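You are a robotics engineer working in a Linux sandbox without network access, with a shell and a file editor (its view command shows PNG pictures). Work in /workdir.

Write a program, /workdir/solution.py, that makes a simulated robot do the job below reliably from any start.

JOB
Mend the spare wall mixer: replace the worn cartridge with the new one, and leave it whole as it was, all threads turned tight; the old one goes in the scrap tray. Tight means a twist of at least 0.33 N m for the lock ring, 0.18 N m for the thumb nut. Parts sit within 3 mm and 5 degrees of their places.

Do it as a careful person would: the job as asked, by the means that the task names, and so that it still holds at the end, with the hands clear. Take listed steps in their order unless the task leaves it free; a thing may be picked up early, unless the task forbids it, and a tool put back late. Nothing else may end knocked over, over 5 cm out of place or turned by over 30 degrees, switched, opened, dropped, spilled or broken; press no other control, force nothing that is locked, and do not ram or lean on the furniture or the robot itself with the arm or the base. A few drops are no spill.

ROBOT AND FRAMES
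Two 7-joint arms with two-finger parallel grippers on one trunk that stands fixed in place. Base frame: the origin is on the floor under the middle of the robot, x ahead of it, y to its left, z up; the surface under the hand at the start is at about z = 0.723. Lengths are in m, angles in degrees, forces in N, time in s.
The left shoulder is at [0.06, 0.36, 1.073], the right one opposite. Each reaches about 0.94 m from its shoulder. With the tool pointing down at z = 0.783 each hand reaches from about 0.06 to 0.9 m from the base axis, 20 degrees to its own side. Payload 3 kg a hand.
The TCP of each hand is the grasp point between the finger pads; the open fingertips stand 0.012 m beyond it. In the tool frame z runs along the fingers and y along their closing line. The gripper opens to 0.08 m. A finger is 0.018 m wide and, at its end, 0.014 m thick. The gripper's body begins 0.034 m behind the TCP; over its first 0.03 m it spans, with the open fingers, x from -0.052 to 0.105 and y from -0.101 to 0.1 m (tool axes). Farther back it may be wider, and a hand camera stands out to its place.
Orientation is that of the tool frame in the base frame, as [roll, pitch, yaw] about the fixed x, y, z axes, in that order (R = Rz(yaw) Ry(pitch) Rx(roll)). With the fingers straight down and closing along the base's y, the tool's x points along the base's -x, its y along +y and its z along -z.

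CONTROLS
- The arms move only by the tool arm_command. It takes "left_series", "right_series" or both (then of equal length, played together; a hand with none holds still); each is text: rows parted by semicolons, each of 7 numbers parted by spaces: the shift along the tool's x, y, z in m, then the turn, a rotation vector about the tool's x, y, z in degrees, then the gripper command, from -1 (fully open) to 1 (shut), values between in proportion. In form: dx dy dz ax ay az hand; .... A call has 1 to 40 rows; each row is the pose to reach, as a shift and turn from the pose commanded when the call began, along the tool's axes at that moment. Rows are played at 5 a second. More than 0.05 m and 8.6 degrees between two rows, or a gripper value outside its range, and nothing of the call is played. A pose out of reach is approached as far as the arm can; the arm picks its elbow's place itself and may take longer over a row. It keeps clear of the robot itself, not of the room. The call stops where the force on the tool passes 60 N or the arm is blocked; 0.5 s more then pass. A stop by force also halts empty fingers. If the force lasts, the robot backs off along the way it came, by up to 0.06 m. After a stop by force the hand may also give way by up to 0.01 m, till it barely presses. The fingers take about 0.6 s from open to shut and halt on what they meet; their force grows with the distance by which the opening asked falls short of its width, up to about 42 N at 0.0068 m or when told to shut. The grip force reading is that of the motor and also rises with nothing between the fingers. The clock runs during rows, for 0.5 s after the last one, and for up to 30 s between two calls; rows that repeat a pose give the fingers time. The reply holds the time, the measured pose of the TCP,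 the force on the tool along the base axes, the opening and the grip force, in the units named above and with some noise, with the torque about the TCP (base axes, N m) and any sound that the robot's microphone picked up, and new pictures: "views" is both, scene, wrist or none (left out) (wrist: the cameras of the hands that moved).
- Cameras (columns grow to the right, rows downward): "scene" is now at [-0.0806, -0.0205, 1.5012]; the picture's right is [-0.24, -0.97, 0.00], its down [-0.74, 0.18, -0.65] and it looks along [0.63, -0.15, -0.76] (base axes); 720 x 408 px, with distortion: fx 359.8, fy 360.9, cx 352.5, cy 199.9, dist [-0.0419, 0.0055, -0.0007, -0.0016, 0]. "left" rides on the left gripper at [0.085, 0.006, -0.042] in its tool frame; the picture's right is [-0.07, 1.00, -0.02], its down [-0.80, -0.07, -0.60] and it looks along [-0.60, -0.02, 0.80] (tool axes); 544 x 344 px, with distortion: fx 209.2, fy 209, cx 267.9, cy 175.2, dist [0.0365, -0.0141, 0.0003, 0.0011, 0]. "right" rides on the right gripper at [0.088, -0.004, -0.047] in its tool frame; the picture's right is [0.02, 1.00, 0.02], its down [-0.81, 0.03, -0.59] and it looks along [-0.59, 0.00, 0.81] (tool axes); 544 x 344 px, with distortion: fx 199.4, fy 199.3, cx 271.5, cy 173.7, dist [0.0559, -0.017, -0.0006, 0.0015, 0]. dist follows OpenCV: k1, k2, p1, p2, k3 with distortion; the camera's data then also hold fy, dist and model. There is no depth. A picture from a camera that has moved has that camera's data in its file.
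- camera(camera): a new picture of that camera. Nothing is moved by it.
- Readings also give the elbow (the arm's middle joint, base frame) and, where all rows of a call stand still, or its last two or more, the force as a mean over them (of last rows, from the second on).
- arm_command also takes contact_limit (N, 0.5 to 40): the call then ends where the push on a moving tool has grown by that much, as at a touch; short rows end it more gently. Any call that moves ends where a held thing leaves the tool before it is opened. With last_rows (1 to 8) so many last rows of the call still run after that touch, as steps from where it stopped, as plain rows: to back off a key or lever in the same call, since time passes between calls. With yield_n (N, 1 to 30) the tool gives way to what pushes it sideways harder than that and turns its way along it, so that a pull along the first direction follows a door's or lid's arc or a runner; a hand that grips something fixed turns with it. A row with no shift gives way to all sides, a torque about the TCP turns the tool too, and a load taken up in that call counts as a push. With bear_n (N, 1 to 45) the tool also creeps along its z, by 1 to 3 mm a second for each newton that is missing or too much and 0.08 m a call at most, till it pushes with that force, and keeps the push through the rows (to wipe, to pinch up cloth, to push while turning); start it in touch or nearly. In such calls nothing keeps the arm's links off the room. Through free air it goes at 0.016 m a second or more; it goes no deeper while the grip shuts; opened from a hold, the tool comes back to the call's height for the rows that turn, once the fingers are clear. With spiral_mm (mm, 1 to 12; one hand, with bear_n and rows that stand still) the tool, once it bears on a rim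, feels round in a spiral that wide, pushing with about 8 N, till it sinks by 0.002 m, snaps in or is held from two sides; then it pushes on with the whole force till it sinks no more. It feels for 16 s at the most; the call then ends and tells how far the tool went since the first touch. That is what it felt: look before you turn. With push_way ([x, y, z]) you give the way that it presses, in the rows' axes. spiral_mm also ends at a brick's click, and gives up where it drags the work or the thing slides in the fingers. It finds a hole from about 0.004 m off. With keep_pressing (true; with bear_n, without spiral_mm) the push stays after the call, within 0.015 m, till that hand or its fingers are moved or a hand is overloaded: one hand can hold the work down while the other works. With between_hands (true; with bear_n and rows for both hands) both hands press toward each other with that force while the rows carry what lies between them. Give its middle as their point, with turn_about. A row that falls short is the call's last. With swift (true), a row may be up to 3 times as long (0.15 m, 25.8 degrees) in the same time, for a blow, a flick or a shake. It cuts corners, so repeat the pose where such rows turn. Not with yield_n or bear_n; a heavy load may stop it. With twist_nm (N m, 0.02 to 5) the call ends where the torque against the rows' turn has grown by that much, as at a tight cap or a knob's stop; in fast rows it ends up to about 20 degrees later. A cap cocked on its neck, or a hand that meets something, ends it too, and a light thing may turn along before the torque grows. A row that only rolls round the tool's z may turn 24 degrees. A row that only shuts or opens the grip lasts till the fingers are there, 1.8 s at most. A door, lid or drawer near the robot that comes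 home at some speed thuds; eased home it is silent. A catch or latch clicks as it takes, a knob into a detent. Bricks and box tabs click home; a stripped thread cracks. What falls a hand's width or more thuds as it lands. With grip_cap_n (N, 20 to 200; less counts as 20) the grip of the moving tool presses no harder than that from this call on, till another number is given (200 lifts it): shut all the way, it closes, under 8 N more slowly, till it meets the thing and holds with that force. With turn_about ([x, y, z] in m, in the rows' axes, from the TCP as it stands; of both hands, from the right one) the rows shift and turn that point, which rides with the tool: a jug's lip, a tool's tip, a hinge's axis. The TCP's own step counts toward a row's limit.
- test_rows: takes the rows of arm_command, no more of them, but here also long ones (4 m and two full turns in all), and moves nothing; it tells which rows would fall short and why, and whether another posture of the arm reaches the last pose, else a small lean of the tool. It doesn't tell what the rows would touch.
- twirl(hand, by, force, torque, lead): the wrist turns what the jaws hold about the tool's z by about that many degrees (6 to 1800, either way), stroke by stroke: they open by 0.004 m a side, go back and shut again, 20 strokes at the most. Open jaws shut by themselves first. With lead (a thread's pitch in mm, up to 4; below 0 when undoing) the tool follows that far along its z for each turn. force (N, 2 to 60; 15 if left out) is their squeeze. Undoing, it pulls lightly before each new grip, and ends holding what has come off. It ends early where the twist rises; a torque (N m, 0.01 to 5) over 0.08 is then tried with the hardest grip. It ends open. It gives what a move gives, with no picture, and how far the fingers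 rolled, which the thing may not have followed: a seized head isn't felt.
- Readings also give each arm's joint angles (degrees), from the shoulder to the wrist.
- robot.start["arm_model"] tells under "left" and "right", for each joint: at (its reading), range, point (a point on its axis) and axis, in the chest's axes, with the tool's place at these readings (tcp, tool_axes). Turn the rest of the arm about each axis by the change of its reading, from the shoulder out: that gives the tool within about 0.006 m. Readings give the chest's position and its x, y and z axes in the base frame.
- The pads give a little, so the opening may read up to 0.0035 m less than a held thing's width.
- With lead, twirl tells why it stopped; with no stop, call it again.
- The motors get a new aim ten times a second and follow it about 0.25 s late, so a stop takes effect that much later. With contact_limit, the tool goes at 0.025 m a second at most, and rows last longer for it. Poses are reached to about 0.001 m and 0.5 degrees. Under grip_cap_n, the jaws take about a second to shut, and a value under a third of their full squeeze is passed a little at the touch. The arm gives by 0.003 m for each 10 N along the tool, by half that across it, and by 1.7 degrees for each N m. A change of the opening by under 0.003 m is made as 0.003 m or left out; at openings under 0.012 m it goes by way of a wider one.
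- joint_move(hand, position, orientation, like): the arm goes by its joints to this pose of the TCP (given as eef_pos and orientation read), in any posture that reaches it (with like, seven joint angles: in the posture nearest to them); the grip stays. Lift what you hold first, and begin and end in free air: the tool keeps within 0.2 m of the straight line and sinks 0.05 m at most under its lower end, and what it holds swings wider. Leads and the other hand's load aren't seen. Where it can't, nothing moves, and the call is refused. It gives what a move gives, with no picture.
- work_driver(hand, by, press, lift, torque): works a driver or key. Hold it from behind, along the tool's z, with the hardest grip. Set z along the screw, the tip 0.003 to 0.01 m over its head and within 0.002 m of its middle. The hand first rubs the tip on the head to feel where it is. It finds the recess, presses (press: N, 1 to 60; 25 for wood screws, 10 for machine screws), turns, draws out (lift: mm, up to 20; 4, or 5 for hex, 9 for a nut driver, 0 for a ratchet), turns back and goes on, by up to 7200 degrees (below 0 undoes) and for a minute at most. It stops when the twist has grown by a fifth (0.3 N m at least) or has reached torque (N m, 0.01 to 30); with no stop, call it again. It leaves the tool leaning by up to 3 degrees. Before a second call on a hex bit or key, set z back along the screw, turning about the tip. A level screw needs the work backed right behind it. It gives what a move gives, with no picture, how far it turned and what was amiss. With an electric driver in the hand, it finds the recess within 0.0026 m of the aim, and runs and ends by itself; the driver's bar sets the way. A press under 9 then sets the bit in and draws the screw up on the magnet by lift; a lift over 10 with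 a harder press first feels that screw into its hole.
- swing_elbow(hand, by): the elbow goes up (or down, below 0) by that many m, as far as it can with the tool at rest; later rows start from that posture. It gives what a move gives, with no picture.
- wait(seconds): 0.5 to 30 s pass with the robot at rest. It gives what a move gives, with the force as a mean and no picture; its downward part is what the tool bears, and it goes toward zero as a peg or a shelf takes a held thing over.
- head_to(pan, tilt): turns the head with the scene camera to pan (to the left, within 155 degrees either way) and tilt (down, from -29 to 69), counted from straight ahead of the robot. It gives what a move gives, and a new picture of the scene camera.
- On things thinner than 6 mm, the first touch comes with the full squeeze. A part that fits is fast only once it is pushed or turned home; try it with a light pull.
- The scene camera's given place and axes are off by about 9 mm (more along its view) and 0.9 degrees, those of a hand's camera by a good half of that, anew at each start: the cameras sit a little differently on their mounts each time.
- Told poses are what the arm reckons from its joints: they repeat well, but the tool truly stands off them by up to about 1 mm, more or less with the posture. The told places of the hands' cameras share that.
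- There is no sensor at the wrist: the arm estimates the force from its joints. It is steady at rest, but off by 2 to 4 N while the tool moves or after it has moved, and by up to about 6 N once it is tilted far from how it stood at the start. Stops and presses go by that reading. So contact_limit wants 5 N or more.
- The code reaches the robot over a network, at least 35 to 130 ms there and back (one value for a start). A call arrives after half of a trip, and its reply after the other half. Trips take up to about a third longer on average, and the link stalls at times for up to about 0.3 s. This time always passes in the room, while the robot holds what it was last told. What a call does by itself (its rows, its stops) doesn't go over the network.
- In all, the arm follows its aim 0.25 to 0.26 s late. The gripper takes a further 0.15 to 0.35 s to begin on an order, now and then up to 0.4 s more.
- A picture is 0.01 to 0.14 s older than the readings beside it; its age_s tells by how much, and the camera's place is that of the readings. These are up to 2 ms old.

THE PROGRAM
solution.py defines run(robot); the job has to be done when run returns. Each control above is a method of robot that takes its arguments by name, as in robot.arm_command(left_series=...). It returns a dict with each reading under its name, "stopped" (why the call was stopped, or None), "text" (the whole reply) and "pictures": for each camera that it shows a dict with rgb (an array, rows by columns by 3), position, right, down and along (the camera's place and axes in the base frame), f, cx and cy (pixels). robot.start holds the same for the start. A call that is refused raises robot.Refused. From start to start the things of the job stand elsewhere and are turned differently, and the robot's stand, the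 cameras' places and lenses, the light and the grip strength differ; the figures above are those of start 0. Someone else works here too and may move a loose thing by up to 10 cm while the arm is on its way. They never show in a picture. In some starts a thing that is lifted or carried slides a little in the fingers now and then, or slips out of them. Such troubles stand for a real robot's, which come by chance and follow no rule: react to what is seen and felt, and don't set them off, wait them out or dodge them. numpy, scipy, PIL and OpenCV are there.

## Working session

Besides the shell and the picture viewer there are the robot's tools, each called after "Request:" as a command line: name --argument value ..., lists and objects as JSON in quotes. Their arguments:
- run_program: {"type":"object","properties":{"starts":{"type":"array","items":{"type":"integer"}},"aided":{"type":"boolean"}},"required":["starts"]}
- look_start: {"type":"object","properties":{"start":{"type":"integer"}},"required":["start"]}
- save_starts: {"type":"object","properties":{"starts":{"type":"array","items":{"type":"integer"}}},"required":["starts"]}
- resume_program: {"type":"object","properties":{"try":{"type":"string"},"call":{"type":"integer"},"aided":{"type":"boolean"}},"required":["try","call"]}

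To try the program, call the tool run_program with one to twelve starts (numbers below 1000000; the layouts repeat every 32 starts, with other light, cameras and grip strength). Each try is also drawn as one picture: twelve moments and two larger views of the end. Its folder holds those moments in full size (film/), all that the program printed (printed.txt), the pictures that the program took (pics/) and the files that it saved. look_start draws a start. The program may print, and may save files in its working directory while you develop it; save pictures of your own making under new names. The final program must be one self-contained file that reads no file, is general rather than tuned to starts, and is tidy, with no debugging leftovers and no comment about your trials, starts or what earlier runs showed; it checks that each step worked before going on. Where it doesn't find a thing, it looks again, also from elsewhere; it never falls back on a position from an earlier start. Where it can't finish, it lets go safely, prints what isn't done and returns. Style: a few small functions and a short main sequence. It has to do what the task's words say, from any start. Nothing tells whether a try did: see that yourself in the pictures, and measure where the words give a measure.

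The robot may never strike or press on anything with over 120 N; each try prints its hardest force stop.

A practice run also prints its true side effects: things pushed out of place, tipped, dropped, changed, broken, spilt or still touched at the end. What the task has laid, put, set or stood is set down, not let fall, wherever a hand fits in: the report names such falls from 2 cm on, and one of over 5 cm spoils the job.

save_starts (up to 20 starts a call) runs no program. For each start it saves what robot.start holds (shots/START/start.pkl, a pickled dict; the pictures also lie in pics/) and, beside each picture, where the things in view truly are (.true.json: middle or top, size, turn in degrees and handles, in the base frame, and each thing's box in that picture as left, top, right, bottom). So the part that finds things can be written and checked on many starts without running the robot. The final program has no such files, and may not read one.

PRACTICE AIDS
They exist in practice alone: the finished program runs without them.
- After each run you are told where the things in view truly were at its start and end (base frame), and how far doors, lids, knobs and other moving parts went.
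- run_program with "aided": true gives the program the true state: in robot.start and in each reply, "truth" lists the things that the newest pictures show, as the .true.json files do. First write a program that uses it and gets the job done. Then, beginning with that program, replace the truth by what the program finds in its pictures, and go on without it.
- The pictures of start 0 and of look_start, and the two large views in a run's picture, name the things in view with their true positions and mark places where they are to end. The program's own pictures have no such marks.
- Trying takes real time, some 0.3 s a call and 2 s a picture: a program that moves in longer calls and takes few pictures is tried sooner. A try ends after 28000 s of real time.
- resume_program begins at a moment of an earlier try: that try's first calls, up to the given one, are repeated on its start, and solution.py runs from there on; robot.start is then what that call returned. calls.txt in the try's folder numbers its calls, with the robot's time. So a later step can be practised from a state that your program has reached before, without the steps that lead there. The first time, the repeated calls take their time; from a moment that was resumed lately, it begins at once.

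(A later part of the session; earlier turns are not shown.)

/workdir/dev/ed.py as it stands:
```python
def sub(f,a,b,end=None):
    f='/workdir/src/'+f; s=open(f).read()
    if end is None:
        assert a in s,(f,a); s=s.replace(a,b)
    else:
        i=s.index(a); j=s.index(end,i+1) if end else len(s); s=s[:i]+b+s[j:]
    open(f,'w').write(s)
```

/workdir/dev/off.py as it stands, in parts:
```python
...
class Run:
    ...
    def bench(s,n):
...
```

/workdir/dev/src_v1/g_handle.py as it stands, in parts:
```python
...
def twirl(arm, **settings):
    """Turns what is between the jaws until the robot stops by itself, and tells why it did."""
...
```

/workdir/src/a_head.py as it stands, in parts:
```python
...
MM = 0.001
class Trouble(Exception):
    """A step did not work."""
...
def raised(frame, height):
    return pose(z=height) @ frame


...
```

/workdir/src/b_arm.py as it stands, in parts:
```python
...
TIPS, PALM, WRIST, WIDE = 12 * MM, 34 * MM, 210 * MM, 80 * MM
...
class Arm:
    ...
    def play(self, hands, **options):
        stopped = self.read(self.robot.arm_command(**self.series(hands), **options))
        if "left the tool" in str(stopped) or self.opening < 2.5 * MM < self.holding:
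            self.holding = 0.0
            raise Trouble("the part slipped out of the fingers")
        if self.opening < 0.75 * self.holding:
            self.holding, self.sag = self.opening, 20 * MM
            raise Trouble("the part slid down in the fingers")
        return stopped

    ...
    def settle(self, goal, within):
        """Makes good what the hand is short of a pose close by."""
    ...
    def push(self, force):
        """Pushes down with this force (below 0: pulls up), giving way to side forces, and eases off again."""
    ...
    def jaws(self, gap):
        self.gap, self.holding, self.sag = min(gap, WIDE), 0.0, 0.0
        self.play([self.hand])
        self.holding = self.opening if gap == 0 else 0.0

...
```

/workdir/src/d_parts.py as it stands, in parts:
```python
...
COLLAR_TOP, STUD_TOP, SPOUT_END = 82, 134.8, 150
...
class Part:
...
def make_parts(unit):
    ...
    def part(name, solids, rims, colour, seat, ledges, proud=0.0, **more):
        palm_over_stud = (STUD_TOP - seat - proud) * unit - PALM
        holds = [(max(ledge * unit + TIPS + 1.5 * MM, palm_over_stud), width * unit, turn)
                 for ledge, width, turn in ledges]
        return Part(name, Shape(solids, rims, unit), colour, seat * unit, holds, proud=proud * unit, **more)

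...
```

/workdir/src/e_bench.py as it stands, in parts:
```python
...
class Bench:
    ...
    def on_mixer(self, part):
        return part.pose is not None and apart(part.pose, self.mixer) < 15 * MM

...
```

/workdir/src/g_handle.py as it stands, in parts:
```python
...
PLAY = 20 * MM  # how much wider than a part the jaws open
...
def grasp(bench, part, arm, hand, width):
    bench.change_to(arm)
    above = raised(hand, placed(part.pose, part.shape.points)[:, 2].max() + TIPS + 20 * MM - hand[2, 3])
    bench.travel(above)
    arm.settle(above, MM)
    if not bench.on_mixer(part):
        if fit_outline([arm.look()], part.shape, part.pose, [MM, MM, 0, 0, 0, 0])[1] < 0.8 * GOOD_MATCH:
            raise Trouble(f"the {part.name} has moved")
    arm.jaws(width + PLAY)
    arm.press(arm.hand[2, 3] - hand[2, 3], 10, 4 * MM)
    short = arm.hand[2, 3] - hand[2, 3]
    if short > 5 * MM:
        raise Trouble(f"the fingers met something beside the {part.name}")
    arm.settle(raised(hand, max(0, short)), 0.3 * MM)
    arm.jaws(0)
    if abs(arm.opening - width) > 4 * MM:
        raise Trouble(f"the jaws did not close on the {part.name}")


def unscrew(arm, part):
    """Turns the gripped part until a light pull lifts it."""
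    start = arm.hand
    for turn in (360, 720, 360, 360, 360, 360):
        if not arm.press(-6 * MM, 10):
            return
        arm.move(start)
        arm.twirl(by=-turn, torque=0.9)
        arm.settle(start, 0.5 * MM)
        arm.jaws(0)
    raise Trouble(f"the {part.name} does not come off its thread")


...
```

```bash
cd /workdir && for r in runs/04[1-8]*/log.txt runs/052*/log.txt; do grep -m1 "fit_mixer" $r | sed -e "s|.* s \([0-9.]*\) .*|\1 $(basename $(dirname $r))|"; done | sort -r | head -14 | tr '\n' ';'; echo; for r in 052_start155 042_start123; do echo == $r; awk '/take_off lock ring/{p=1} /scrap worn/{p=0} /insert lock ring/{p=1} /fit cover/{p=0} p' runs/$r/log.txt | grep -v "fit_outline\|locate\|choose\|park\|: 12}" | sed -e 's/  */ /g; s/arm_command //; s/stopped in row [0-9]* ([a-z]* hand): //; s/.hand.: .[a-z]*., //; s/.contact_limit.: //; s/.force.: 40, //' | cut -c1-150 | head -52; done
```

```text
1.140 052_start155;1.138 041_start123;1.130 041_start136;1.129 048_start149;1.128 042_start117;1.127 041_start106;1.126 041_start114;1.125 047_start146;1.125 043_start141;1.125 041_start109;1.124 052_start161;1.124 041_start97;1.119 048_start154;1.115 042_start122;
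== 052_start155
 160 399.1 take_off lock ring
 168 414.7 measure -> MEASURED lock ring [-0.3 0.4 81.9 -0. 0.8 0.4] tilt 1 TRUE@168 [-0.4 0.1 82.2] yaw -0 tilt 0 
 172 420.5 . {10} z 120.6 open 67.1 F [-1.1, -0.8, -0.6] 
 174 422.9 !! grasp the jaws did not close on the lock ring
 174 422.9 !! take_off the jaws did not close on the lock ring
 176 425.4 . {6} z 123.2 open 27.7 F [-1.1, 0.0, 0.6] TOUCH
 180 430.9 take_off lock ring
 187 443.3 measure -> MEASURED lock ring [-0.4 -0.5 82. -0. 0.9 -0.7] tilt 1 TRUE@187 [-0.4 0.1 82.2] yaw -0 tilt 0 
 191 449.3 . {10} z 119.7 open 67.1 F [-0.6, -0.6, -1.4] 
 195 453.5 grasp -> opening 46.2 
 196 455.0 . {10} z 119.5 open 46.2 F [-1.0, -0.7, -0.5] TOUCH
 198 474.5 . twirl {'by': -360, 'torque': 0.9} z 124.6 open 17.4 F [0.1, 0.8, -0.1] -41.0 the grip shut on nothing
 201 478.0 !! take_off the left arm falls short
 203 480.6 . {6} z 123.5 open 28.4 F [-0.8, 0.1, -0.3] TOUCH
 207 486.3 take_off lock ring
 214 498.8 measure -> MEASURED lock ring [-0.5 0.1 82.2 0. 1.1 -0. ] tilt 1 TRUE@214 [-0.4 0.1 82.2] yaw 60 tilt 0 
 218 504.7 . {10} z 119.4 open 67.1 F [-1.4, -0.5, 1.2] 
 220 507.4 grasp -> opening 46.2 
 221 509.0 . {10} z 119.6 open 46.2 F [-1.2, -0.4, 1.4] TOUCH
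 223 512.0 . twirl {'by': -360, 'torque': 0.9} z 124.8 open 22.7 F [-0.7, -2.1, 0.2] 0.0 the grip shut on nothing
 226 514.9 !! take_off the left arm falls short
 228 517.9 . {6} z 123.5 open 33.0 F [-1.6, -0.1, 0.1] TOUCH
 232 523.1 take_off lock ring
 239 535.5 measure -> MEASURED lock ring [-0.3 -0.2 82.1 -0. 0.8 -0.4] tilt 1 TRUE@239 [-0.4 0.1 82.2] yaw 60 tilt 0 
 243 541.5 . {10} z 119.5 open 66.9 F [-0.9, 0.2, 0.0] 
 245 544.4 !! grasp the jaws did not close on the lock ring
 245 544.4 !! take_off the jaws did not close on the lock ring
 247 547.1 . {6} z 123.4 open 27.7 F [-0.2, -0.4, 0.2] TOUCH
 251 552.6 take_off lock ring
 258 565.2 measure -> MEASURED lock ring [-0. 0. 82. 0. 0.6 0.4] tilt 1 TRUE@258 [-0.4 0.1 82.2] yaw 58 tilt 0 
 262 571.0 . {10} z 119.5 open 66.7 F [-0.8, 0.3, 0.4] 
 266 575.4 . {} z 123.0 open 17.8 F [-1.2, -0.3, 0.2] the held thing left the tool; the commanded pose is now the measured one
 266 575.4 !! grasp the part slipped out of the fingers
 266 575.4 !! take_off the part slipped out of the fingers
 268 577.6 . {6} z 123.0 open 27.7 F [-2.3, 0.4, 3.5] 
 272 583.4 take_off lock ring
 279 596.0 measure -> MEASURED lock ring [-0.9 0.4 82.1 0. 1.5 0.7] tilt 2 TRUE@279 [-0.4 0.1 82.2] yaw 59 tilt 0 
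 283 602.0 . {10} z 119.4 open 67.1 F [-0.9, 0.5, -0.2] 
 287 606.2 . {} z 123.3 open 17.8 F [-0.4, -3.5, 0.5] the held thing left the tool; the commanded pose is now the measured one
 287 606.2 !! grasp the part slipped out of the fingers
 287 606.2 !! take_off the part slipped out of the fingers
 289 608.4 . {6} z 123.4 open 27.7 F [-2.0, -1.3, 3.5] 
 293 614.1 take_off thumb nut
 302 631.3 measure -> MEASURED thumb nut [-197.3 77.4 1. 5.6 0. 0. ] tilt 0 TRUE@302 [-196.9 77.2 0.2] yaw -157 tilt 0 
 302 631.3 take_off lever
 313 650.5 measure -> MEASURED lever [-78.7 45.7 16.1 2.4 -5. 90. ] tilt 90 TRUE@313 [-116.2 32.9 -7.8] yaw 93 tilt 90 (18s)
 313 650.5 take_off cover sleeve
 315 672.2 ** MOVED cover sleeve since 314 [0.635, 0.394, 0.734] -96.0 -> [0.6, 0.48, 0.734] -99.0 0 hand [636.1 187.2 826. ]
 323 684.7 measure -> False 
 323 684.7 search cover sleeve
 334 705.3 measure -> MEASURED cover sleeve [-142.8 322.2 0.7 5.6 0. 0. ] tilt 0 TRUE@334 [-142.7 322.7 0.2] yaw -3 tilt 0 (5s)
 334 705.3 take_off lock ring
== 042_start123awk: fatal: cannot open file `runs/042_start123/log.txt' for reading: No such file or directory
```

```bash
cd /workdir && for r in 052_start155 041_start123; do echo == $r; awk '/take_off lock ring/{p=1} /scrap worn/{p=0} /insert lock ring/{p=1} /fit cover/{p=0} p' runs/$r/log.txt | awk -v r=$r '!(r~/155/ && $1<334)' | grep -v "fit_outline\|locate\|choose\|park\|: 12}\|measure\|fit_mixer" | sed -e 's/  */ /g; s/arm_command //; s/stopped in row [0-9]* ([a-z]* hand): //; s/.hand.: .[a-z]*., //; s/.contact_limit.: //; s/.force.: 40, //' | cut -c1-150 | head -48; done; echo; for r in runs/04[1-8]*/log.txt runs/052*/log.txt; do s=$(grep -m1 "fit_mixer" $r | sed -e "s|.* s \([0-9.]*\) .*|\1|"); awk -v s=$s -v r=$r '/insert lock ring/{p=1} /fit cover/{p=0}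 p&&$3=="push"{printf "%s %s calc %.1f  %s %s %s %s %s %s %s %s\n", s, substr(r,6,12), s*134.8-34, $4,$5,$7,$8,$10,$11,$13,$14}' $r; done | sort -r | head -16
```

```text
== 052_start155
 334 705.3 take_off lock ring
 346 731.5 . {10} z 120.0 open 66.9 F [-0.5, -0.1, 0.0] 
 350 735.8 !! grasp the jaws did not close on the lock ring
 350 735.8 !! take_off the jaws did not close on the lock ring
 352 738.4 . {6} z 123.3 open 27.7 F [-2.3, -0.1, -0.9] TOUCH
 356 744.4 take_off lock ring
 367 762.9 . {10} z 120.3 open 67.1 F [-0.7, -1.0, 0.4] 
 371 767.3 !! grasp the jaws did not close on the lock ring
 371 767.3 !! take_off the jaws did not close on the lock ring
 373 769.9 . {6} z 123.3 open 27.7 F [-1.0, 0.9, 0.9] TOUCH
 377 775.5 take_off lock ring
 388 793.6 . {10} z 119.6 open 67.1 F [-1.7, -1.6, -0.4] 
 390 796.1 grasp -> opening 46.0 
 391 797.9 !! take_off the part slipped out of the fingers
 393 800.1 . {6} z 126.3 open 28.6 F [-2.0, 0.2, 0.2] 
 397 805.5 take_off lock ring
 408 823.7 . {10} z 119.5 open 66.7 F [-1.4, -0.4, 1.2] 
 410 826.2 grasp -> opening 46.2 
 411 827.9 . {10} z 119.6 open 46.2 F [-1.4, -0.5, 1.3] TOUCH
 413 859.2 . twirl {'by': -360, 'torque': 0.9} z 121.6 open 70.4 F [-0.3, -0.1, -0.7] -360.0 
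 417 864.0 . {10} z 119.2 open 46.2 F [-1.4, -0.3, -0.3] TOUCH
 419 921.7 . twirl {'by': -720, 'torque': 0.9} z 121.9 open 70.4 F [-0.6, 0.0, -1.2] -720.0 
 424 927.5 . {10} z 120.4 open 46.2 F [-0.5, -0.8, 0.7] TOUCH
 426 959.9 . twirl {'by': -360, 'torque': 0.9} z 121.4 open 69.7 F [-1.5, -0.2, 0.8] -360.0 
 431 965.7 . {10} z 126.4 open 46.9 F [-1.8, 0.6, -2.3] 
 432 969.5 . {25} z 189.4 open 46.9 F [-1.6, 0.0, -2.0] 
 432 969.5 set_down [-180. 200. 0. -0. 0. 0.]
 435 981.2 ** SLID lock ring [-1.2 -0. -0.6 -3. 0. ] open 46.4
 435 981.2 . {6} z 31.3 open 46.4 F [0.1, 0.5, -1.1] TOUCH
 437 983.2 . {6} z 28.6 open 56.3 F [-0.8, 0.3, 0.0] 
 770 1588.6 insert lock ring
 777 1608.2 . {7} z 121.9 open 46.4 F [-3.3, -0.9, -0.4] 
 778 1609.4 . {7} z 120.9 open 46.4 F [-2.5, -1.0, 0.5] TOUCH
 780 1612.4 . {6} z 117.4 open 56.3 F [-2.2, -1.3, 4.7] 
 783 1615.1 push 117.4 -3,-1,10 | 117.4 -5,-1,15 | 117.4 -5,0,7
 787 1637.7 . twirl {'by': 240, 'lead': 1.5, 'torque': 0.41250000000000003} z 118.7 open 70.4 F [-0.8, 0.0, 1.4] 240.0 
 791 1662.0 . twirl {'by': 240, 'lead': 1.5, 'torque': 0.41250000000000003} z 117.6 open 70.4 F [-1.3, -0.1, -1.2] 240.0 
 795 1686.4 . twirl {'by': 240, 'lead': 1.5, 'torque': 0.41250000000000003} z 118.0 open 70.4 F [-1.7, -0.7, 0.7] 240.0 
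 799 1710.5 . twirl {'by': 240, 'lead': 1.5, 'torque': 0.41250000000000003} z 118.1 open 70.4 F [-0.8, -1.4, -0.3] 240.0 
 801 1733.6 . twirl {'by': 240, 'lead': 1.5, 'torque': 0.41250000000000003} z 117.3 open 70.4 F [-0.2, -0.6, 0.3] 240.0 
 805 1754.2 . twirl {'by': 240, 'lead': 1.5, 'torque': 0.41250000000000003} z 119.6 open 70.4 F [-2.3, -0.5, 0.4] 42.0 the twist at the wrist rose to 
 809 1770.9 . twirl {'by': 30, 'lead': 1.5, 'torque': 0.528} z 119.2 open 71.5 F [-1.0, 0.1, 0.4] 11.0 the twist at the wrist rose to the torque asked
 813 1788.2 . twirl {'by': 30, 'lead': 1.5, 'torque': 0.528} z 118.8 open 71.5 F [-1.2, 0.8, -0.2] 1.0 the twist at the wrist rose to the torque asked
 815 1790.4 . {6} z 117.2 open 79.6 F [-1.3, 1.4, 2.3] 
== 041_start123
 162 388.6 take_off lock ring
 174 409.8 . {10} z 119.2 open 67.0 F [2.2, 0.8, -0.2] 
 178 413.9 grasp -> opening 46.2 
 179 415.5 . {10} z 119.3 open 46.2 F [1.1, 4.2, -1.3] TOUCH
 181 447.1 . twirl {'by': -360, 'torque': 0.9} z 121.2 open 70.5 F [0.6, 2.2, -1.3] -360.0 
 184 451.2 . {10} z 119.2 open 46.2 F [1.5, 1.2, -1.3] TOUCH
 186 506.7 . twirl {'by': -720, 'torque': 0.9} z 124.0 open 70.5 F [1.1, -0.3, -1.8] -720.0 
 191 512.3 . {10} z 119.5 open 46.5 F [1.4, 0.5, -2.0] TOUCH
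 193 543.8 . twirl {'by': -360, 'torque': 0.9} z 120.4 open 70.5 F [1.2, 2.2, -1.9] -360.0 
 196 547.7 . {10} z 124.7 open 46.5 F [0.2, 1.3, -1.9] 
 197 551.7 . {25} z 190.0 open 46.5 F [1.0, -0.8, -2.5] 
 197 551.7 set_down [-240. 180. 0. 0. 0. 0.]
 201 565.7 . {6} z 29.7 open 46.5 F [1.2, -0.8, 0.2] TOUCH
 203 567.9 . {6} z 27.5 open 56.5 F [1.6, -1.5, 0.0] 
 367 839.0 insert lock ring
 375 861.5 . {7} z 120.7 open 46.5 F [0.7, 1.6, -1.6] TOUCH
 377 864.1 . {6} z 118.4 open 56.5 F [1.3, 1.9, 0.2] TOUCH
 380 866.8 push 118.4 1,0,3 | 118.4 -3,3,9 | 118.4 1,2,-1
 384 888.6 . twirl {'by': 240, 'lead': 1.5, 'torque': 0.41250000000000003} z 119.2 open 70.5 F [1.7, -0.4, -1.5] 240.0 
 388 912.6 . twirl {'by': 240, 'lead': 1.5, 'torque': 0.41250000000000003} z 119.0 open 70.0 F [-0.4, 0.9, -0.5] 240.0 
 391 936.2 . twirl {'by': 240, 'lead': 1.5, 'torque': 0.41250000000000003} z 119.0 open 71.7 F [1.4, 1.6, -2.1] 240.0 
 395 960.4 . twirl {'by': 240, 'lead': 1.5, 'torque': 0.41250000000000003} z 118.3 open 71.7 F [0.7, 2.0, -1.1] 240.0 
 397 982.8 . twirl {'by': 240, 'lead': 1.5, 'torque': 0.41250000000000003} z 118.3 open 71.5 F [1.4, 0.6, -0.2] 240.0 
 401 1001.2 . twirl {'by': 240, 'lead': 1.5, 'torque': 0.41250000000000003} z 120.8 open 71.2 F [2.6, 2.1, -1.5] 22.0 the twist at the wrist rose to t
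 405 1017.9 . twirl {'by': 30, 'lead': 1.5, 'torque': 0.528} z 119.8 open 71.2 F [1.3, 2.2, -0.7] 1.0 the twist at the wrist rose to the torque asked 
 407 1032.4 . twirl {'by': 30, 'lead': 1.5, 'torque': 0.528} z 119.5 open 72.0 F [2.4, 2.2, -1.4] 1.0 the twist at the wrist rose to the torque asked 
 409 1034.6 . {6} z 118.2 open 80.0 F [2.5, 3.2, -0.5] 

1.140 052_start155 calc 119.7  117.4 -3,-1,10 117.4 -5,-1,15 117.4 -5,0,7  
1.138 041_start123 calc 119.4  118.4 1,0,3 118.4 -3,3,9 118.4 1,2,-1  
1.130 041_start136 calc 118.3  118.1 -2,2,3 118.4 -6,-1,9 118.3 -2,0,0  
1.128 042_start117 calc 118.1  117.2 -1,1,3 117.2 -5,2,8 117.1 -0,1,-1  
1.127 041_start106 calc 117.9  116.7 0,0,3 116.6 1,-0,8 116.7 1,-0,-1  
1.126 041_start114 calc 117.8  116.7 -5,1,8 116.7 -2,1,2    
1.125 047_start146 calc 117.7  116.7 0,1,5 116.9 -0,0,-1    
1.125 043_start141 calc 117.7  116.6 -3,4,5 116.6 -3,4,10 116.6 -2,3,0  
1.125 041_start109 calc 117.7  116.1 -4,-1,8 116.1 -2,0,2    
1.124 052_start161 calc 117.5  116.4 1,1,8 116.4 2,0,3    
1.124 041_start97/ calc 117.5  116.4 0,-0,4 116.4 3,-2,7 116.4 2,-0,2  
1.119 048_start154 calc 116.8  115.2 -2,-0,4 115.2 -2,0,9 115.2 0,-1,1  
1.115 042_start122 calc 116.3  115.5 -1,2,4 115.4 -0,3,9 115.4 1,2,-1  
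1.100 043_start142 calc 114.3  112.8 -0,-1,4 112.8 -3,0,10 112.8 1,-2,1  
1.100 041_start110 calc 114.3  112.9 -0,1,4 112.9 0,1,8 113.0 1,1,-1  
1.092 043_start140 calc 113.2  112.1 -1,-0,7 112.1 1,-0,1    
```

```bash
cd /workdir/dev && cat > e.py <<'E'
from ed import sub
sub('g_handle.py', '''    short = arm.hand[2, 3] - hand[2, 3]
    if short > 5 * MM:
        raise Trouble(f"the fingers met something beside the {part.name}")
    arm.settle(raised(hand, max(0, short)), 0.3 * MM)
''', '''    short = max(0, arm.hand[2, 3] - hand[2, 3])
    if short > 5 * MM:
        raise Trouble(f"the fingers do not get round the {part.name}")
    if bench.on_mixer(part) and hand[2, 3] < bench.palm_on_stud + MM:  # a shallow grip: feel how deep it can be
        arm.push(5)
        short = arm.hand[2, 3] + 0.5 * MM - hand[2, 3]
    arm.settle(raised(hand, short), 0.3 * MM)
''')
sub('g_handle.py', '''    start = arm.hand
    for turn in''', '''    start, width = arm.hand, arm.opening
    for turn in''')
sub('g_handle.py', '''        arm.twirl(by=-turn, torque=0.9)
''', '''        arm.twirl(by=-turn, torque=0.9)
        if arm.opening < 0.75 * width:  # the fingers slid off
            arm.jaws(width + PLAY)
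''')
sub('d_parts.py', '''(STUD_TOP - seat - proud) * unit - PALM''', '''(STUD_TOP - seat - max(proud, 2)) * unit - PALM''')
E
python3 e.py; cd ..; ./build.sh
```

```text
1467 ../solution.py
```

Request:
run_program --starts '[155,187,91,59,168,181,170,178]' --aided true

```text
start 155: the program ran to its end; ended at 1520 s after 603 calls; force stops 0; side effects: none; picture: runs/053_start155/film.png
truly, at the start (base frame, m): new cartridge middle [0.588, 0.01, 0.757], turned -158.0 degrees; cover sleeve middle [0.71, 0.145, 0.813], turned -96.0 degrees; mixer lever middle [0.672, 0.149, 0.843], turned -96.0 degrees; thumb nut middle [0.71, 0.145, 0.866], turned 107.0 degrees; scrap top [0.743, -0.103, 0.72], turned 169.0 degrees; scrap tray middle [0.743, -0.103, 0.729], turned 169.0 degrees
truly, at the end (base frame, m): cover sleeve middle [0.711, 0.144, 0.813], turned -96.0 degrees; mixer lever middle [0.673, 0.149, 0.844], turned -97.0 degrees; thumb nut middle [0.71, 0.145, 0.865], turned 80.0 degrees; worn cartridge middle [0.738, -0.104, 0.761], turned -101.0 degrees; scrap top [0.743, -0.103, 0.72], turned 169.0 degrees
The mixer is mended, and the worn cartridge is in the scrap tray.
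calls 603 time 1520.4 cpu 69

start 187: the program ran to its end; ended at 1585 s after 624 calls; force stops 0; side effects: none; picture: runs/053_start187/film.png
truly, at the start (base frame, m): new cartridge middle [0.588, 0.01, 0.757], turned -158.0 degrees; cover sleeve middle [0.71, 0.145, 0.813], turned -96.0 degrees; mixer lever middle [0.672, 0.149, 0.843], turned -96.0 degrees; thumb nut middle [0.71, 0.145, 0.866], turned 107.0 degrees; scrap top [0.743, -0.103, 0.72], turned 169.0 degrees; scrap tray middle [0.743, -0.103, 0.729], turned 169.0 degrees
truly, at the end (base frame, m): cover sleeve middle [0.711, 0.144, 0.813], turned -96.0 degrees; mixer lever middle [0.672, 0.149, 0.844], turned -96.0 degrees; thumb nut middle [0.71, 0.145, 0.865], turned 82.0 degrees; worn cartridge middle [0.737, -0.103, 0.761], turned -101.0 degrees; scrap top [0.743, -0.103, 0.72], turned 169.0 degrees
The mixer is mended, and the worn cartridge is in the scrap tray.
calls 624 time 1585.1 cpu 128

start 91: the program ran to its end; ended at 1816 s after 797 calls; force stops 0; side effects: none; picture: runs/053_start91/film.png
truly, at the start (base frame, m): new cartridge middle [0.588, 0.009, 0.757], turned -158.0 degrees; cover sleeve middle [0.711, 0.145, 0.813], turned -96.0 degrees; mixer lever middle [0.672, 0.148, 0.843], turned -96.0 degrees; thumb nut middle [0.711, 0.145, 0.866], turned 107.0 degrees; scrap top [0.743, -0.104, 0.72], turned 168.0 degrees
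truly, at the end (base frame, m): cover sleeve middle [0.711, 0.145, 0.813], turned -87.0 degrees; mixer lever middle [0.673, 0.147, 0.844], turned -95.0 degrees; thumb nut middle [0.711, 0.145, 0.865], turned 87.0 degrees; worn cartridge middle [0.742, -0.107, 0.734], turned -86.0 degrees; scrap top [0.743, -0.104, 0.72], turned 168.0 degrees
Setback: the part slipped out of the fingers.
Setback: the part slipped out of the fingers.
The mixer is mended, and the worn cartridge is in the scrap tray.
calls 797 time 1816.1 cpu 99

start 59: the program ran to its end; ended at 1515 s after 618 calls; force stops 0; side effects: none; picture: runs/053_start59/film.png
truly, at the start (base frame, m): new cartridge middle [0.588, 0.01, 0.757], turned -158.0 degrees; cover sleeve middle [0.71, 0.145, 0.813], turned -96.0 degrees; mixer lever middle [0.672, 0.149, 0.843], turned -96.0 degrees; thumb nut middle [0.71, 0.145, 0.866], turned 107.0 degrees; scrap top [0.743, -0.103, 0.72], turned 169.0 degrees; scrap tray middle [0.743, -0.103, 0.729], turned 169.0 degrees
truly, at the end (base frame, m): cover sleeve middle [0.71, 0.145, 0.813], turned -96.0 degrees; mixer lever middle [0.673, 0.148, 0.844], turned -94.0 degrees; thumb nut middle [0.71, 0.145, 0.865], turned 84.0 degrees; worn cartridge middle [0.737, -0.102, 0.761], turned -101.0 degrees; scrap top [0.743, -0.103, 0.72], turned 169.0 degrees
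The mixer is mended, and the worn cartridge is in the scrap tray.
calls 618 time 1515.3 cpu 72

start 168: the program ran to its end; ended at 350 s after 155 calls; force stops 0; side effects: none; picture: runs/053_start168/film.png
truly, at the start (base frame, m): new cartridge middle [0.697, -0.316, 0.77], turned -172.0 degrees; cover sleeve middle [0.73, -0.136, 0.826], turned -105.0 degrees; mixer lever middle [0.693, -0.126, 0.857], turned -105.0 degrees; thumb nut middle [0.73, -0.136, 0.878], turned -105.0 degrees; scrap top [0.725, -0.424, 0.733], turned -100.0 degrees; scrap tray middle [0.725, -0.424, 0.742], turned -100.0 degrees
truly, at the end (base frame, m): new cartridge middle [0.697, -0.316, 0.77], turned -172.0 degrees; cover sleeve middle [0.73, -0.136, 0.826], turned -105.0 degrees; mixer lever middle [0.574, 0.09, 0.74], turned -103.0 degrees; thumb nut middle [0.557, -0.008, 0.739], turned -103.0 degrees; worn cartridge middle [0.728, -0.136, 0.839], turned -105.0 degrees; scrap top [0.725, -0.424, 0.733], turned -100.0 degrees
Setback: the lever does not get to its place.
Setback: the lever does not get to its place.
Setback: the lever does not get to its place.
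Setback: the lever does not get to its place.
Setback: the lever does not get to its place.
Setback: the lever does not get to its place.
The mixer is not mended: the lever does not get to its place.
Setback: the lever does not get to its place.
The thumb nut is not in its place.
The lever is not in its place.
The worn cartridge is not in its place.
The new cartridge is not in its place.
calls 155 time 350.1 cpu 22

start 181: the program ran to its end; ended at 1490 s after 642 calls; force stops 0; side effects: none; picture: runs/053_start181/film.png
truly, at the start (base frame, m): new cartridge middle [0.709, -0.032, 0.755], turned 44.0 degrees; cover sleeve middle [0.708, 0.144, 0.812], turned -83.0 degrees; mixer lever middle [0.67, 0.14, 0.842], turned -83.0 degrees; thumb nut middle [0.708, 0.144, 0.863], turned -83.0 degrees; scrap top [0.739, -0.19, 0.718], turned -102.0 degrees; scrap tray middle [0.739, -0.19, 0.728], turned -102.0 degrees
truly, at the end (base frame, m): cover sleeve middle [0.708, 0.145, 0.811], turned -84.0 degrees; mixer lever middle [0.671, 0.138, 0.842], turned -81.0 degrees; thumb nut middle [0.708, 0.144, 0.863], turned 88.0 degrees; worn cartridge middle [0.733, -0.189, 0.759], turned -103.0 degrees; scrap top [0.739, -0.19, 0.718], turned -102.0 degrees
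The mixer is mended, and the worn cartridge is in the scrap tray.
calls 642 time 1489.8 cpu 72

start 170: the program ran to its end; ended at 1308 s after 558 calls; force stops 0; side effects: none; picture: runs/053_start170/film.png
truly, at the start (base frame, m): new cartridge middle [0.546, 0.136, 0.761], turned -23.0 degrees; cover sleeve middle [0.643, 0.294, 0.817], turned -82.0 degrees; mixer lever middle [0.605, 0.289, 0.847], turned -82.0 degrees; thumb nut middle [0.643, 0.294, 0.868], turned -82.0 degrees; scrap top [0.709, -0.052, 0.723], turned -68.0 degrees; scrap tray middle [0.709, -0.052, 0.733], turned -68.0 degrees
truly, at the end (base frame, m): cover sleeve middle [0.643, 0.294, 0.817], turned -81.0 degrees; mixer lever middle [0.607, 0.287, 0.847], turned -80.0 degrees; thumb nut middle [0.643, 0.294, 0.868], turned -25.0 degrees; worn cartridge middle [0.705, -0.054, 0.765], turned -83.0 degrees; scrap top [0.709, -0.052, 0.723], turned -68.0 degrees
The mixer is mended, and the worn cartridge is in the scrap tray.
calls 558 time 1308.4 cpu 73

start 178: the program ran to its end; ended at 1362 s after 580 calls; force stops 0; side effects: none; picture: runs/053_start178/film.png
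truly, at the start (base frame, m): new cartridge middle [0.661, 0.05, 0.756], turned -57.0 degrees; cover sleeve middle [0.631, 0.216, 0.812], turned -85.0 degrees; mixer lever middle [0.592, 0.213, 0.843], turned -85.0 degrees; thumb nut middle [0.631, 0.216, 0.864], turned -12.0 degrees; scrap top [0.539, -0.016, 0.719], turned -90.0 degrees; scrap tray middle [0.539, -0.016, 0.729], turned -90.0 degrees; leaflet middle [0.943, 0.112, 0.851], turned -73.0 degrees
truly, at the end (base frame, m): cover sleeve middle [0.63, 0.216, 0.812], turned -85.0 degrees; mixer lever middle [0.594, 0.211, 0.843], turned -84.0 degrees; thumb nut middle [0.631, 0.216, 0.864], turned -2.0 degrees; worn cartridge middle [0.537, -0.017, 0.76], turned -89.0 degrees; scrap top [0.54, -0.017, 0.719], turned -90.0 degrees
Setback: the jaws did not close on the new cartridge.
The mixer is mended, and the worn cartridge is in the scrap tray.
calls 580 time 1361.9 cpu 75
```

```bash
cd /workdir; wc -l src/*.py; cat build.sh; W=200 dev/lg 053_start168 90 160
```

```text
  142 src/a_head.py
  142 src/b_arm.py
  124 src/c_view.py
   84 src/d_parts.py
  167 src/e_bench.py
  230 src/f_find.py
  279 src/g_handle.py
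  185 src/h_steps.py
   16 src/x1.py
   28 src/x2.py
   17 src/x3.py
   28 src/x4.py
  114 src/z_dev.py
 1556 total
#!/bin/bash
cd /workdir/src
if [ "$1" = final ]; then cat [a-h]_*.py > ../solution.py; else cat [a-h]_*.py z_dev.py $1 > ../solution.py; fi
python3 -m py_compile ../solution.py && wc -l ../solution.py
 90 242.3 . {6} z 12.5 open 25.7 F [-0.1, 0.2, 0.9] TOUCH
 92 244.2 . {6} z 12.4 open 35.6 F [-1.1, -0.7, 5.2] 
 102 261.9 . {12} z 60.9 open 79.9 F [-0.1, -0.5, -0.6] 
 107 270.0 . {12} z 60.6 open 79.9 F [0.2, 0.0, 0.4] 
 109 270.8 FIT thumb nut x3 0.65 at [-199.2 80.9 -0.3 14.5 0. 0. ] tilt 0 TRUE@109 [-200.3 80.5 -0.2] yaw 2 tilt 0 
 109 270.8 measure -> MEASURED thumb nut [-199.2 80.9 -0.3 14.5 0. 0. ] tilt 0 TRUE@109 [-200.3 80.5 -0.2] yaw 2 tilt 0 
 109 270.8 take_off lever
 117 285.6 FIT lever x3 0.41 at [0.3 0.3 116.6 0.5 -0.1 3.8] tilt 4 TRUE@117 [-39. 0.4 116.8] yaw 1 tilt 0 
 117 285.6 FIT lever x3 0.16 at [-5.8 -5.3 18.3 95.2 0. 0. ] tilt 0 TRUE@117 [-39. 0.4 116.8] yaw 1 tilt 0 
 117 285.6 FIT lever x3 0.12 at [6.3 4.6 18.9 -84.9 0. 0. ] tilt 0 TRUE@117 [-39. 0.4 116.8] yaw 1 tilt 0 
 117 285.6 FIT lever x3 0.15 at [2.4 -0. 16.6 88.8 0. 0. ] tilt 0 TRUE@117 [-39. 0.4 116.8] yaw 1 tilt 0 
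 117 285.6 FIT lever x3 0.12 at [8.2 5.6 18.6 -178.6 0. 0. ] tilt 0 TRUE@117 [-39. 0.4 116.8] yaw 1 tilt 0 
 117 285.6 measure -> MEASURED lever [0.3 0.3 116.6 0.5 -0.1 3.8] tilt 4 TRUE@117 [-39. 0.4 116.8] yaw 1 tilt 0 (6s)
 117 285.6 park lever
 117 285.6 choose_grip -> right [-0. -0. 133.5 0.5 0. 0. ] w 29.5 
 121 298.2 . {10} z 133.3 open 48.8 F [0.0, -1.0, -0.2] 
 125 302.2 grasp -> opening 29.0 
 126 304.9 . {25} z 174.7 open 29.0 F [-1.2, -0.5, -1.2] 
 126 304.9 set_down [-180. 180. 0. 0. 0. 0.]
 128 314.4 ** SLID mixer lever [11.2 -0.7 -16. 1.5 0. ] open 28.1
 129 315.6 . {6} z 32.9 open 28.1 F [1.1, -0.7, 0.5] TOUCH
 129 315.6 !! set_down the lever does not get to its place
 129 315.6 !! park the lever does not get to its place
 129 315.6 !! take_off the lever does not get to its place
 129 315.6 set_down [-180. 180. 0. 0. 0. 0.]
 131 317.9 . {6} z 32.9 open 28.1 F [1.0, -1.5, 0.4] TOUCH
 131 317.9 !! set_down the lever does not get to its place
 131 317.9 set_down [-180. 180. 0. 0. 0. 0.]
 133 320.2 . {6} z 32.9 open 28.1 F [0.8, -1.0, -0.1] TOUCH
 133 320.2 !! set_down the lever does not get to its place
 133 320.2 set_down [-180. 180. 0. 0. 0. 0.]
 135 322.5 . {6} z 32.9 open 28.1 F [0.9, -1.0, 0.2] TOUCH
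 135 322.5 !! set_down the lever does not get to its place
 135 322.5 set_down [-180. 180. 0. 0. 0. 0.]
 137 324.8 . {6} z 32.9 open 28.1 F [0.2, -1.0, 0.0] TOUCH
 137 324.8 !! set_down the lever does not get to its place
 137 324.8 set_down [-180. 180. 0. 0. 0. 0.]
 139 327.1 . {6} z 32.9 open 28.1 F [0.6, -1.5, -0.2] TOUCH
 139 327.1 !! set_down the lever does not get to its place
 139 327.1 set_down [-180. 180. 0. 0. 0. 0.]
 141 329.4 . {6} z 32.7 open 28.1 F [1.2, -1.7, -1.1] TOUCH
 141 329.4 !! set_down the lever does not get to its place
 141 329.4 set_down [-180. 180. 0. 0. 0. 0.]
 143 331.7 . {6} z 32.7 open 28.1 F [0.1, -2.2, 0.2] TOUCH
 143 331.7 !! set_down the lever does not get to its place
 143 331.7 set_down [-180. 180. 0. 0. 0. 0.]
 145 334.3 . {6} z 32.7 open 28.1 F [1.0, -1.4, -0.2] TOUCH
 145 334.3 !! set_down the lever does not get to its place
 146 335.2 . {6} z 32.7 open 28.1 F [1.2, -0.9, -0.8] TOUCH
 148 337.2 . {6} z 30.5 open 38.0 F [1.4, -0.4, -1.0] 
 155 350.1 END thumb nut seat 139.8 TRUE@155 [-200.3 80.5 -0.2] yaw 2 tilt 0
 155 350.1 END lever seat 117.1 TRUE@155 [-208.4 179.6 -0.2] yaw 2 tilt 0
 155 350.1 END cover sleeve seat 79.7 TRUE@155 [-0.7 0. 78.8] yaw -0 tilt 0
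 155 350.1 END lock ring seat 82.7 
 155 350.1 END worn cartridge seat 69.7 TRUE@155 [-2.6 -0.5 68.8] yaw -0 tilt 0
 155 350.1 END new cartridge seat 69.7 TRUE@155 [12.6 -182.5 -0.2] yaw -67 tilt 0
```

```bash
cd /workdir; cat src/a_head.py src/b_arm.py
```

```text
"""Mends the spare wall mixer: takes it apart, swaps the cartridge and builds it up again.

Poses are 4 x 4 matrices in the base frame. A part's frame has its origin under its axis, z along
the axis and -x toward its blade or key. The mixer's frame lies likewise on the table. A hand's
frame has its origin at the TCP, z toward the wrist and -x toward the camera.
"""
import itertools
from contextlib import suppress
from dataclasses import dataclass
from functools import cached_property

import cv2
import numpy as np
from numpy.linalg import inv, norm
from scipy import ndimage
from scipy.optimize import least_squares
from scipy.sparse.csgraph import dijkstra
from scipy.spatial import ConvexHull, cKDTree
from scipy.spatial.transform import Rotation

MM = 0.001


class Trouble(Exception):
    """A step did not work."""


# ---------------------------------------------------------------- geometry

def pose(x=0.0, y=0.0, z=0.0, yaw=0.0, pitch=0.0, roll=0.0):
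    """The pose, or array of poses, with this shift and these turns in degrees."""
    values = np.stack(np.broadcast_arrays(x, y, z, yaw, pitch, roll), -1)
    flat = values.reshape(-1, 6)
    result = np.tile(np.eye(4), (len(flat), 1, 1))
    result[:, :3, :3] = Rotation.from_euler("ZYX", flat[:, 3:], degrees=True).as_matrix()
    result[:, :3, 3] = flat[:, :3]
    return result.reshape(*values.shape[:-1], 4, 4)


def numbers(frame):
    """The arguments for which pose() gives this frame."""
    return np.r_[frame[:3, 3], Rotation.from_matrix(frame[:3, :3]).as_euler("ZYX", degrees=True)]


def placed(frame, points):
    return np.asarray(points) @ frame[:3, :3].T + frame[:3, 3]


def raised(frame, height):
    return pose(z=height) @ frame


def bearing(vector):
    return np.degrees(np.arctan2(vector[1], vector[0]))


def tilt_of(frame):
    return np.degrees(np.arccos(np.clip(frame[2, 2], -1, 1)))


def wrapped(angle, middle=0.0):
    return (angle - middle + 180) % 360 - 180 + middle


def apart(a, b):
    """The level distance between two poses."""
    return norm(a[:2, 3] - b[:2, 3])


def paced(way, step=5 * MM, turn=3):
    """The numbers of poses spread evenly along this way of such numbers, at most a step and a turn apart."""
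    legs = np.diff(way, axis=0, prepend=way[:1])
    count = np.maximum(norm(legs[:, :3], axis=1) / step, norm(legs[:, 3:], axis=1) / turn).cumsum()
    ticks = np.linspace(0, count[-1], int(count[-1]) + 2)
    return np.transpose([np.interp(ticks, count, column) for column in way.T])


def level_grid(centre, reach, step):
    ticks = np.arange(-round(reach / step), round(reach / step) + 1) * step
    x, y = np.meshgrid(ticks, ticks, indexing="ij")
    return np.dstack([x, y, 0 * x]) + centre


def block(*ranges, step=8):
    """Points all over a box, from its ranges along x, y and z in mm."""
    ticks = [np.linspace(low, high, int((high - low) / step) + 2) for low, high in ranges]
    points = np.stack(np.meshgrid(*ticks), -1).reshape(-1, 3)
    return points[((points == points.min(0)) | (points == points.max(0))).any(1)] * MM


def lathe(*profile, sides=32):
    """The corners of a turned solid with these (radius, height) pairs."""
    angle = (np.arange(sides) + 0.5) * 2 * np.pi / sides
    return np.concatenate([np.c_[r * np.cos(angle), r * np.sin(angle), 0 * angle + z] for r, z in profile])


def bar(*sections):
    """The corners of a bar along x with these (x, half width, bottom, top) sections."""
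    return np.array([[x, side * half, z] for x, half, *heights in sections for z in heights for side in (-1, 1)])


class Shape:
    """Short edge pieces of some convex solids and of the rims of their holes, all given in mm."""

    def __init__(self, solids, rims, unit):
        self.hulls = [ConvexHull(corners * unit) for corners in solids]
        self.middle = self.hulls[0].min_bound / 2 + self.hulls[0].max_bound / 2
        self.core = lathe((0.8, 0.4), (0.8, 0.7), sides=8) * self.hulls[0].max_bound
        edges = []
        for hull in self.hulls:
            for (face, k), other in np.ndenumerate(hull.neighbors):
                n0, n1 = hull.equations[[face, other], :3]
                if face < other and n0 @ n1 < 0.999:
                    edges.append((*hull.points[np.delete(hull.simplices[face], k)], n0, n1, n0 @ n1 < 0.87))
        for rim in rims:
            normal, rim = [0, 0, 1 if rim[0, 2] else -1], rim * unit
            edges += [(a, b, normal, normal, True) for a, b in zip(rim, np.roll(rim, 1, 0))]
        pieces = []
        for a, b, *faces in edges:
            count = 1 if norm(b - a) < 6 * MM else int(norm(b - a) / (3 * MM)) + 1
            pieces += [(a + (b - a) * (k + 0.5) / count, (b - a) / count, *faces) for k in range(count)]
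        self.points, self.spans, *self.normals, self.sharp = map(np.array, zip(*pieces))

    def resting(self, frame):
        """The pose, turned like this frame, in which the shape touches z = 0 with its middle over the origin."""
        return pose(*-placed(frame, self.middle)[:2], -placed(frame, self.points)[:, 2].min()) @ frame

    def outline(self, eyes):
        """Which pieces show as an edge from each of these places."""
        front0, front1 = (eyes @ n.T > (n * self.points).sum(1) for n in self.normals)
        return (front0 != front1) | (front0 & self.sharp)

    def hides(self, points, eye):
        hidden = np.zeros(len(points), bool)
        for hull in self.hulls:
            normals, offsets = hull.equations[:, :3].T, hull.equations[:, 3] + 0.3 * MM
            rate = (eye - points) @ normals + 1e-12
            crossing = -(points @ normals + offsets) / rate
            hidden |= np.where(rate < 0, crossing, 0).max(1) < np.where(rate > 0, crossing, 1).min(1)
        return hidden


# ---------------------------------------------------------------- arms

TOOL = np.diag([-1.0, 1.0, -1.0, 1.0])  # the tool's frame in the hand's, and the other way round
TIPS, PALM, WRIST, WIDE = 12 * MM, 34 * MM, 210 * MM, 80 * MM
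ARM_FOLDED, ARM_LENGTH = 0.32, 0.77  # from the shoulder to the wrist, with some to spare
ELBOW_BACK, UPPER_ARM = 0.59, 0.37  # the elbow's place on the hand's z with the wrist bent right back; the room it needs
HIGH_UP, EASY_POSTURE = 1.08, [15, -15, 5, 135, 0, 60, 20]
GRIPPER_BODY = block((-105, 52), (-101, 101), (34, 110), step=11)
WRIST_BODY = block((-50, 50), (-50, 50), (110, 250), step=11)


class Arm:
    """One arm with its last readings."""

    def __init__(self, robot, name):
        self.robot, self.name = robot, name
        self.side = 1 if name == "left" else -1
        self.shoulder = np.array([0.06, 0.36 * self.side, 1.073])
        self.home = pose(0.36, 0.52 * self.side, HIGH_UP)
        self.mount, self.gap = None, WIDE
        self.holding = self.sag = 0.0  # the width that the jaws shut on, and how far that part has slid down
        self.read(robot.start)

    def read(self, reply):
        self.hand = pose(*reply[f"{self.name}_eef_pos"], *reply[f"{self.name}_orientation"][::-1]) @ TOOL
        self.opening, self.force = reply[f"{self.name}_opening"], np.array(reply[f"{self.name}_wrist_force"])
        joints = np.array(reply[f"{self.name}_joint angles"])
        self.wound, self.twisted = self.side * (joints[6] + 45), any(abs(joints[:5]) > [110, 90, 90, 180, 110])
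        return reply.get("stopped")

    def heading(self, frame):
        return bearing(frame[:3, 3] - self.shoulder)

    def wrist_turn(self, hand):
        """How far the last joint stands from the middle of its range."""
        return wrapped(bearing(hand[:, 0]) - self.heading(hand) + 45 * self.side)

    def stretch(self, hand):
        return norm(placed(hand, [0, 0, WRIST]) - self.shoulder)

    def covers(self, point, short):
        """Whether the arm gets this near the point without crossing over to the other arm."""
        offset = point - self.shoulder
        return norm(offset[:2]) < ARM_LENGTH + short and self.side * bearing(offset) > -62

    def reaches(self, hand):
        return (ARM_FOLDED < self.stretch(hand) < ARM_LENGTH and abs(self.wrist_turn(hand)) < 145
                and norm(placed(hand, [0, 0, ELBOW_BACK]) - self.shoulder) > UPPER_ARM
                and self.covers(hand[:3, 3], WRIST))

    def way_to(self, goal):
        """The numbers of this pose and of the goal, turning the way round that the wrist allows."""
        ends = np.array([numbers(self.hand), numbers(goal)])
        ends[:, 3] = [wrapped(self.wrist_turn(end), middle) + self.heading(end) - 45 * self.side
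                      for end, middle in ((self.hand, self.wound), (goal, self.wound / 5))]
        return ends

    def series(self, hands):
        steps = TOOL @ inv(self.hand) @ hands @ TOOL
        turns = Rotation.from_matrix(steps[:, :3, :3]).as_rotvec(degrees=True)
        rows = [[*step[:3, 3], *turn, 1 - 2 * self.gap / WIDE] for step, turn in zip(steps, turns)]
        return {f"{self.name}_series": "; ".join(" ".join(f"{value:.5f}" for value in row) for row in rows)}

    def play(self, hands, **options):
        stopped = self.read(self.robot.arm_command(**self.series(hands), **options))
        if "left the tool" in str(stopped) or self.opening < 2.5 * MM < self.holding:
            self.holding = 0.0
            raise Trouble("the part slipped out of the fingers")
        if self.opening < 0.75 * self.holding:
            self.holding, self.sag = self.opening, 20 * MM
            raise Trouble("the part slid down in the fingers")
        return stopped

    def follow(self, way, step):
        """Goes along this way through free air, by `step` a row at most."""
        hands = pose(*paced(way, step, 7.5)[1:].T)
        for first in range(0, len(hands), 22):
            if self.play(hands[first:first + 22]):
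                raise Trouble(f"something stopped the {self.name} arm")

    def move(self, goal, step=35 * MM):
        self.follow(self.way_to(goal), step)

    def untwist(self):
        """Goes high up, and there by the joints into a posture that is far from their ends."""
        station = [0.45, 0.25 * self.side, HIGH_UP]
        self.move(raised(self.hand, HIGH_UP - self.hand[2, 3]))
        self.move(pose(*station))
        self.read(self.robot.joint_move(hand=self.name, position=station, orientation=[180, 0, 180], like=EASY_POSTURE))

    def settle(self, goal, within):
        """Makes good what the hand is short of a pose close by."""
        for _ in range(3):
            self.move(goal)
            miss = numbers(inv(goal) @ self.hand)
            if norm(miss[:3]) < within:
                break
        if norm(miss[:3]) > within + 3 * MM or norm(miss[3:]) > 3:
            raise Trouble(f"the {self.name} arm falls short")

    def press(self, depth, force, step=2 * MM):
        """Goes straight down by this much at most. Tells whether it met something."""
        sinks = np.linspace(0, -depth, min(int(abs(depth) / step) + 2, 41))[1:]
        return bool(self.play(raised(self.hand, sinks), contact_limit=force))

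    def push(self, force):
        """Pushes down with this force (below 0: pulls up), giving way to side forces, and eases off again."""
        rest, aim, height = self.force, self.hand[:3, 3], self.hand[2, 3]
        for _ in range(24):
            step = np.r_[0.12 * (self.force - rest)[:2], -2.5 * np.sign(force)] * MM
            aim = aim + step
            if self.play([pose(*step) @ self.hand]):
                return
            if (self.force - rest)[2] / force > 1 or abs(self.hand[2, 3] - height) > 20 * MM:
                break
        self.play([pose(*self.hand[:3, 3] - aim) @ self.hand] * 2)

    def jaws(self, gap):
        self.gap, self.holding, self.sag = min(gap, WIDE), 0.0, 0.0
        self.play([self.hand])
        self.holding = self.opening if gap == 0 else 0.0

    def twirl(self, **settings):
        """Turns what is between the jaws, and tells why that ended early, if it did."""
        stopped = self.read(self.robot.twirl(hand=self.name, force=40, **settings))
        self.gap, self.holding = min(self.opening, WIDE), 0.0
        return stopped

    def fingers(self, gap):
        """Points on each of the two fingers, in the hand's frame."""
        points = block((-9.5, 9.5), (0, 15), (-12, 34))
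        points[:, 1] = gap / 2 + points[:, 1] * np.interp(points[:, 2], [0, PALM], [1, 1.8])
        return [points, points * [1, -1, 1]]

    def bulk(self, gap):
        return np.concatenate([GRIPPER_BODY, WRIST_BODY, *self.fingers(gap)])

    def look(self):
        picture = self.robot.camera(camera=self.name)["pictures"][self.name]
        return View(picture, self.mount, [placed(self.hand, finger) for finger in self.fingers(self.opening)])
```

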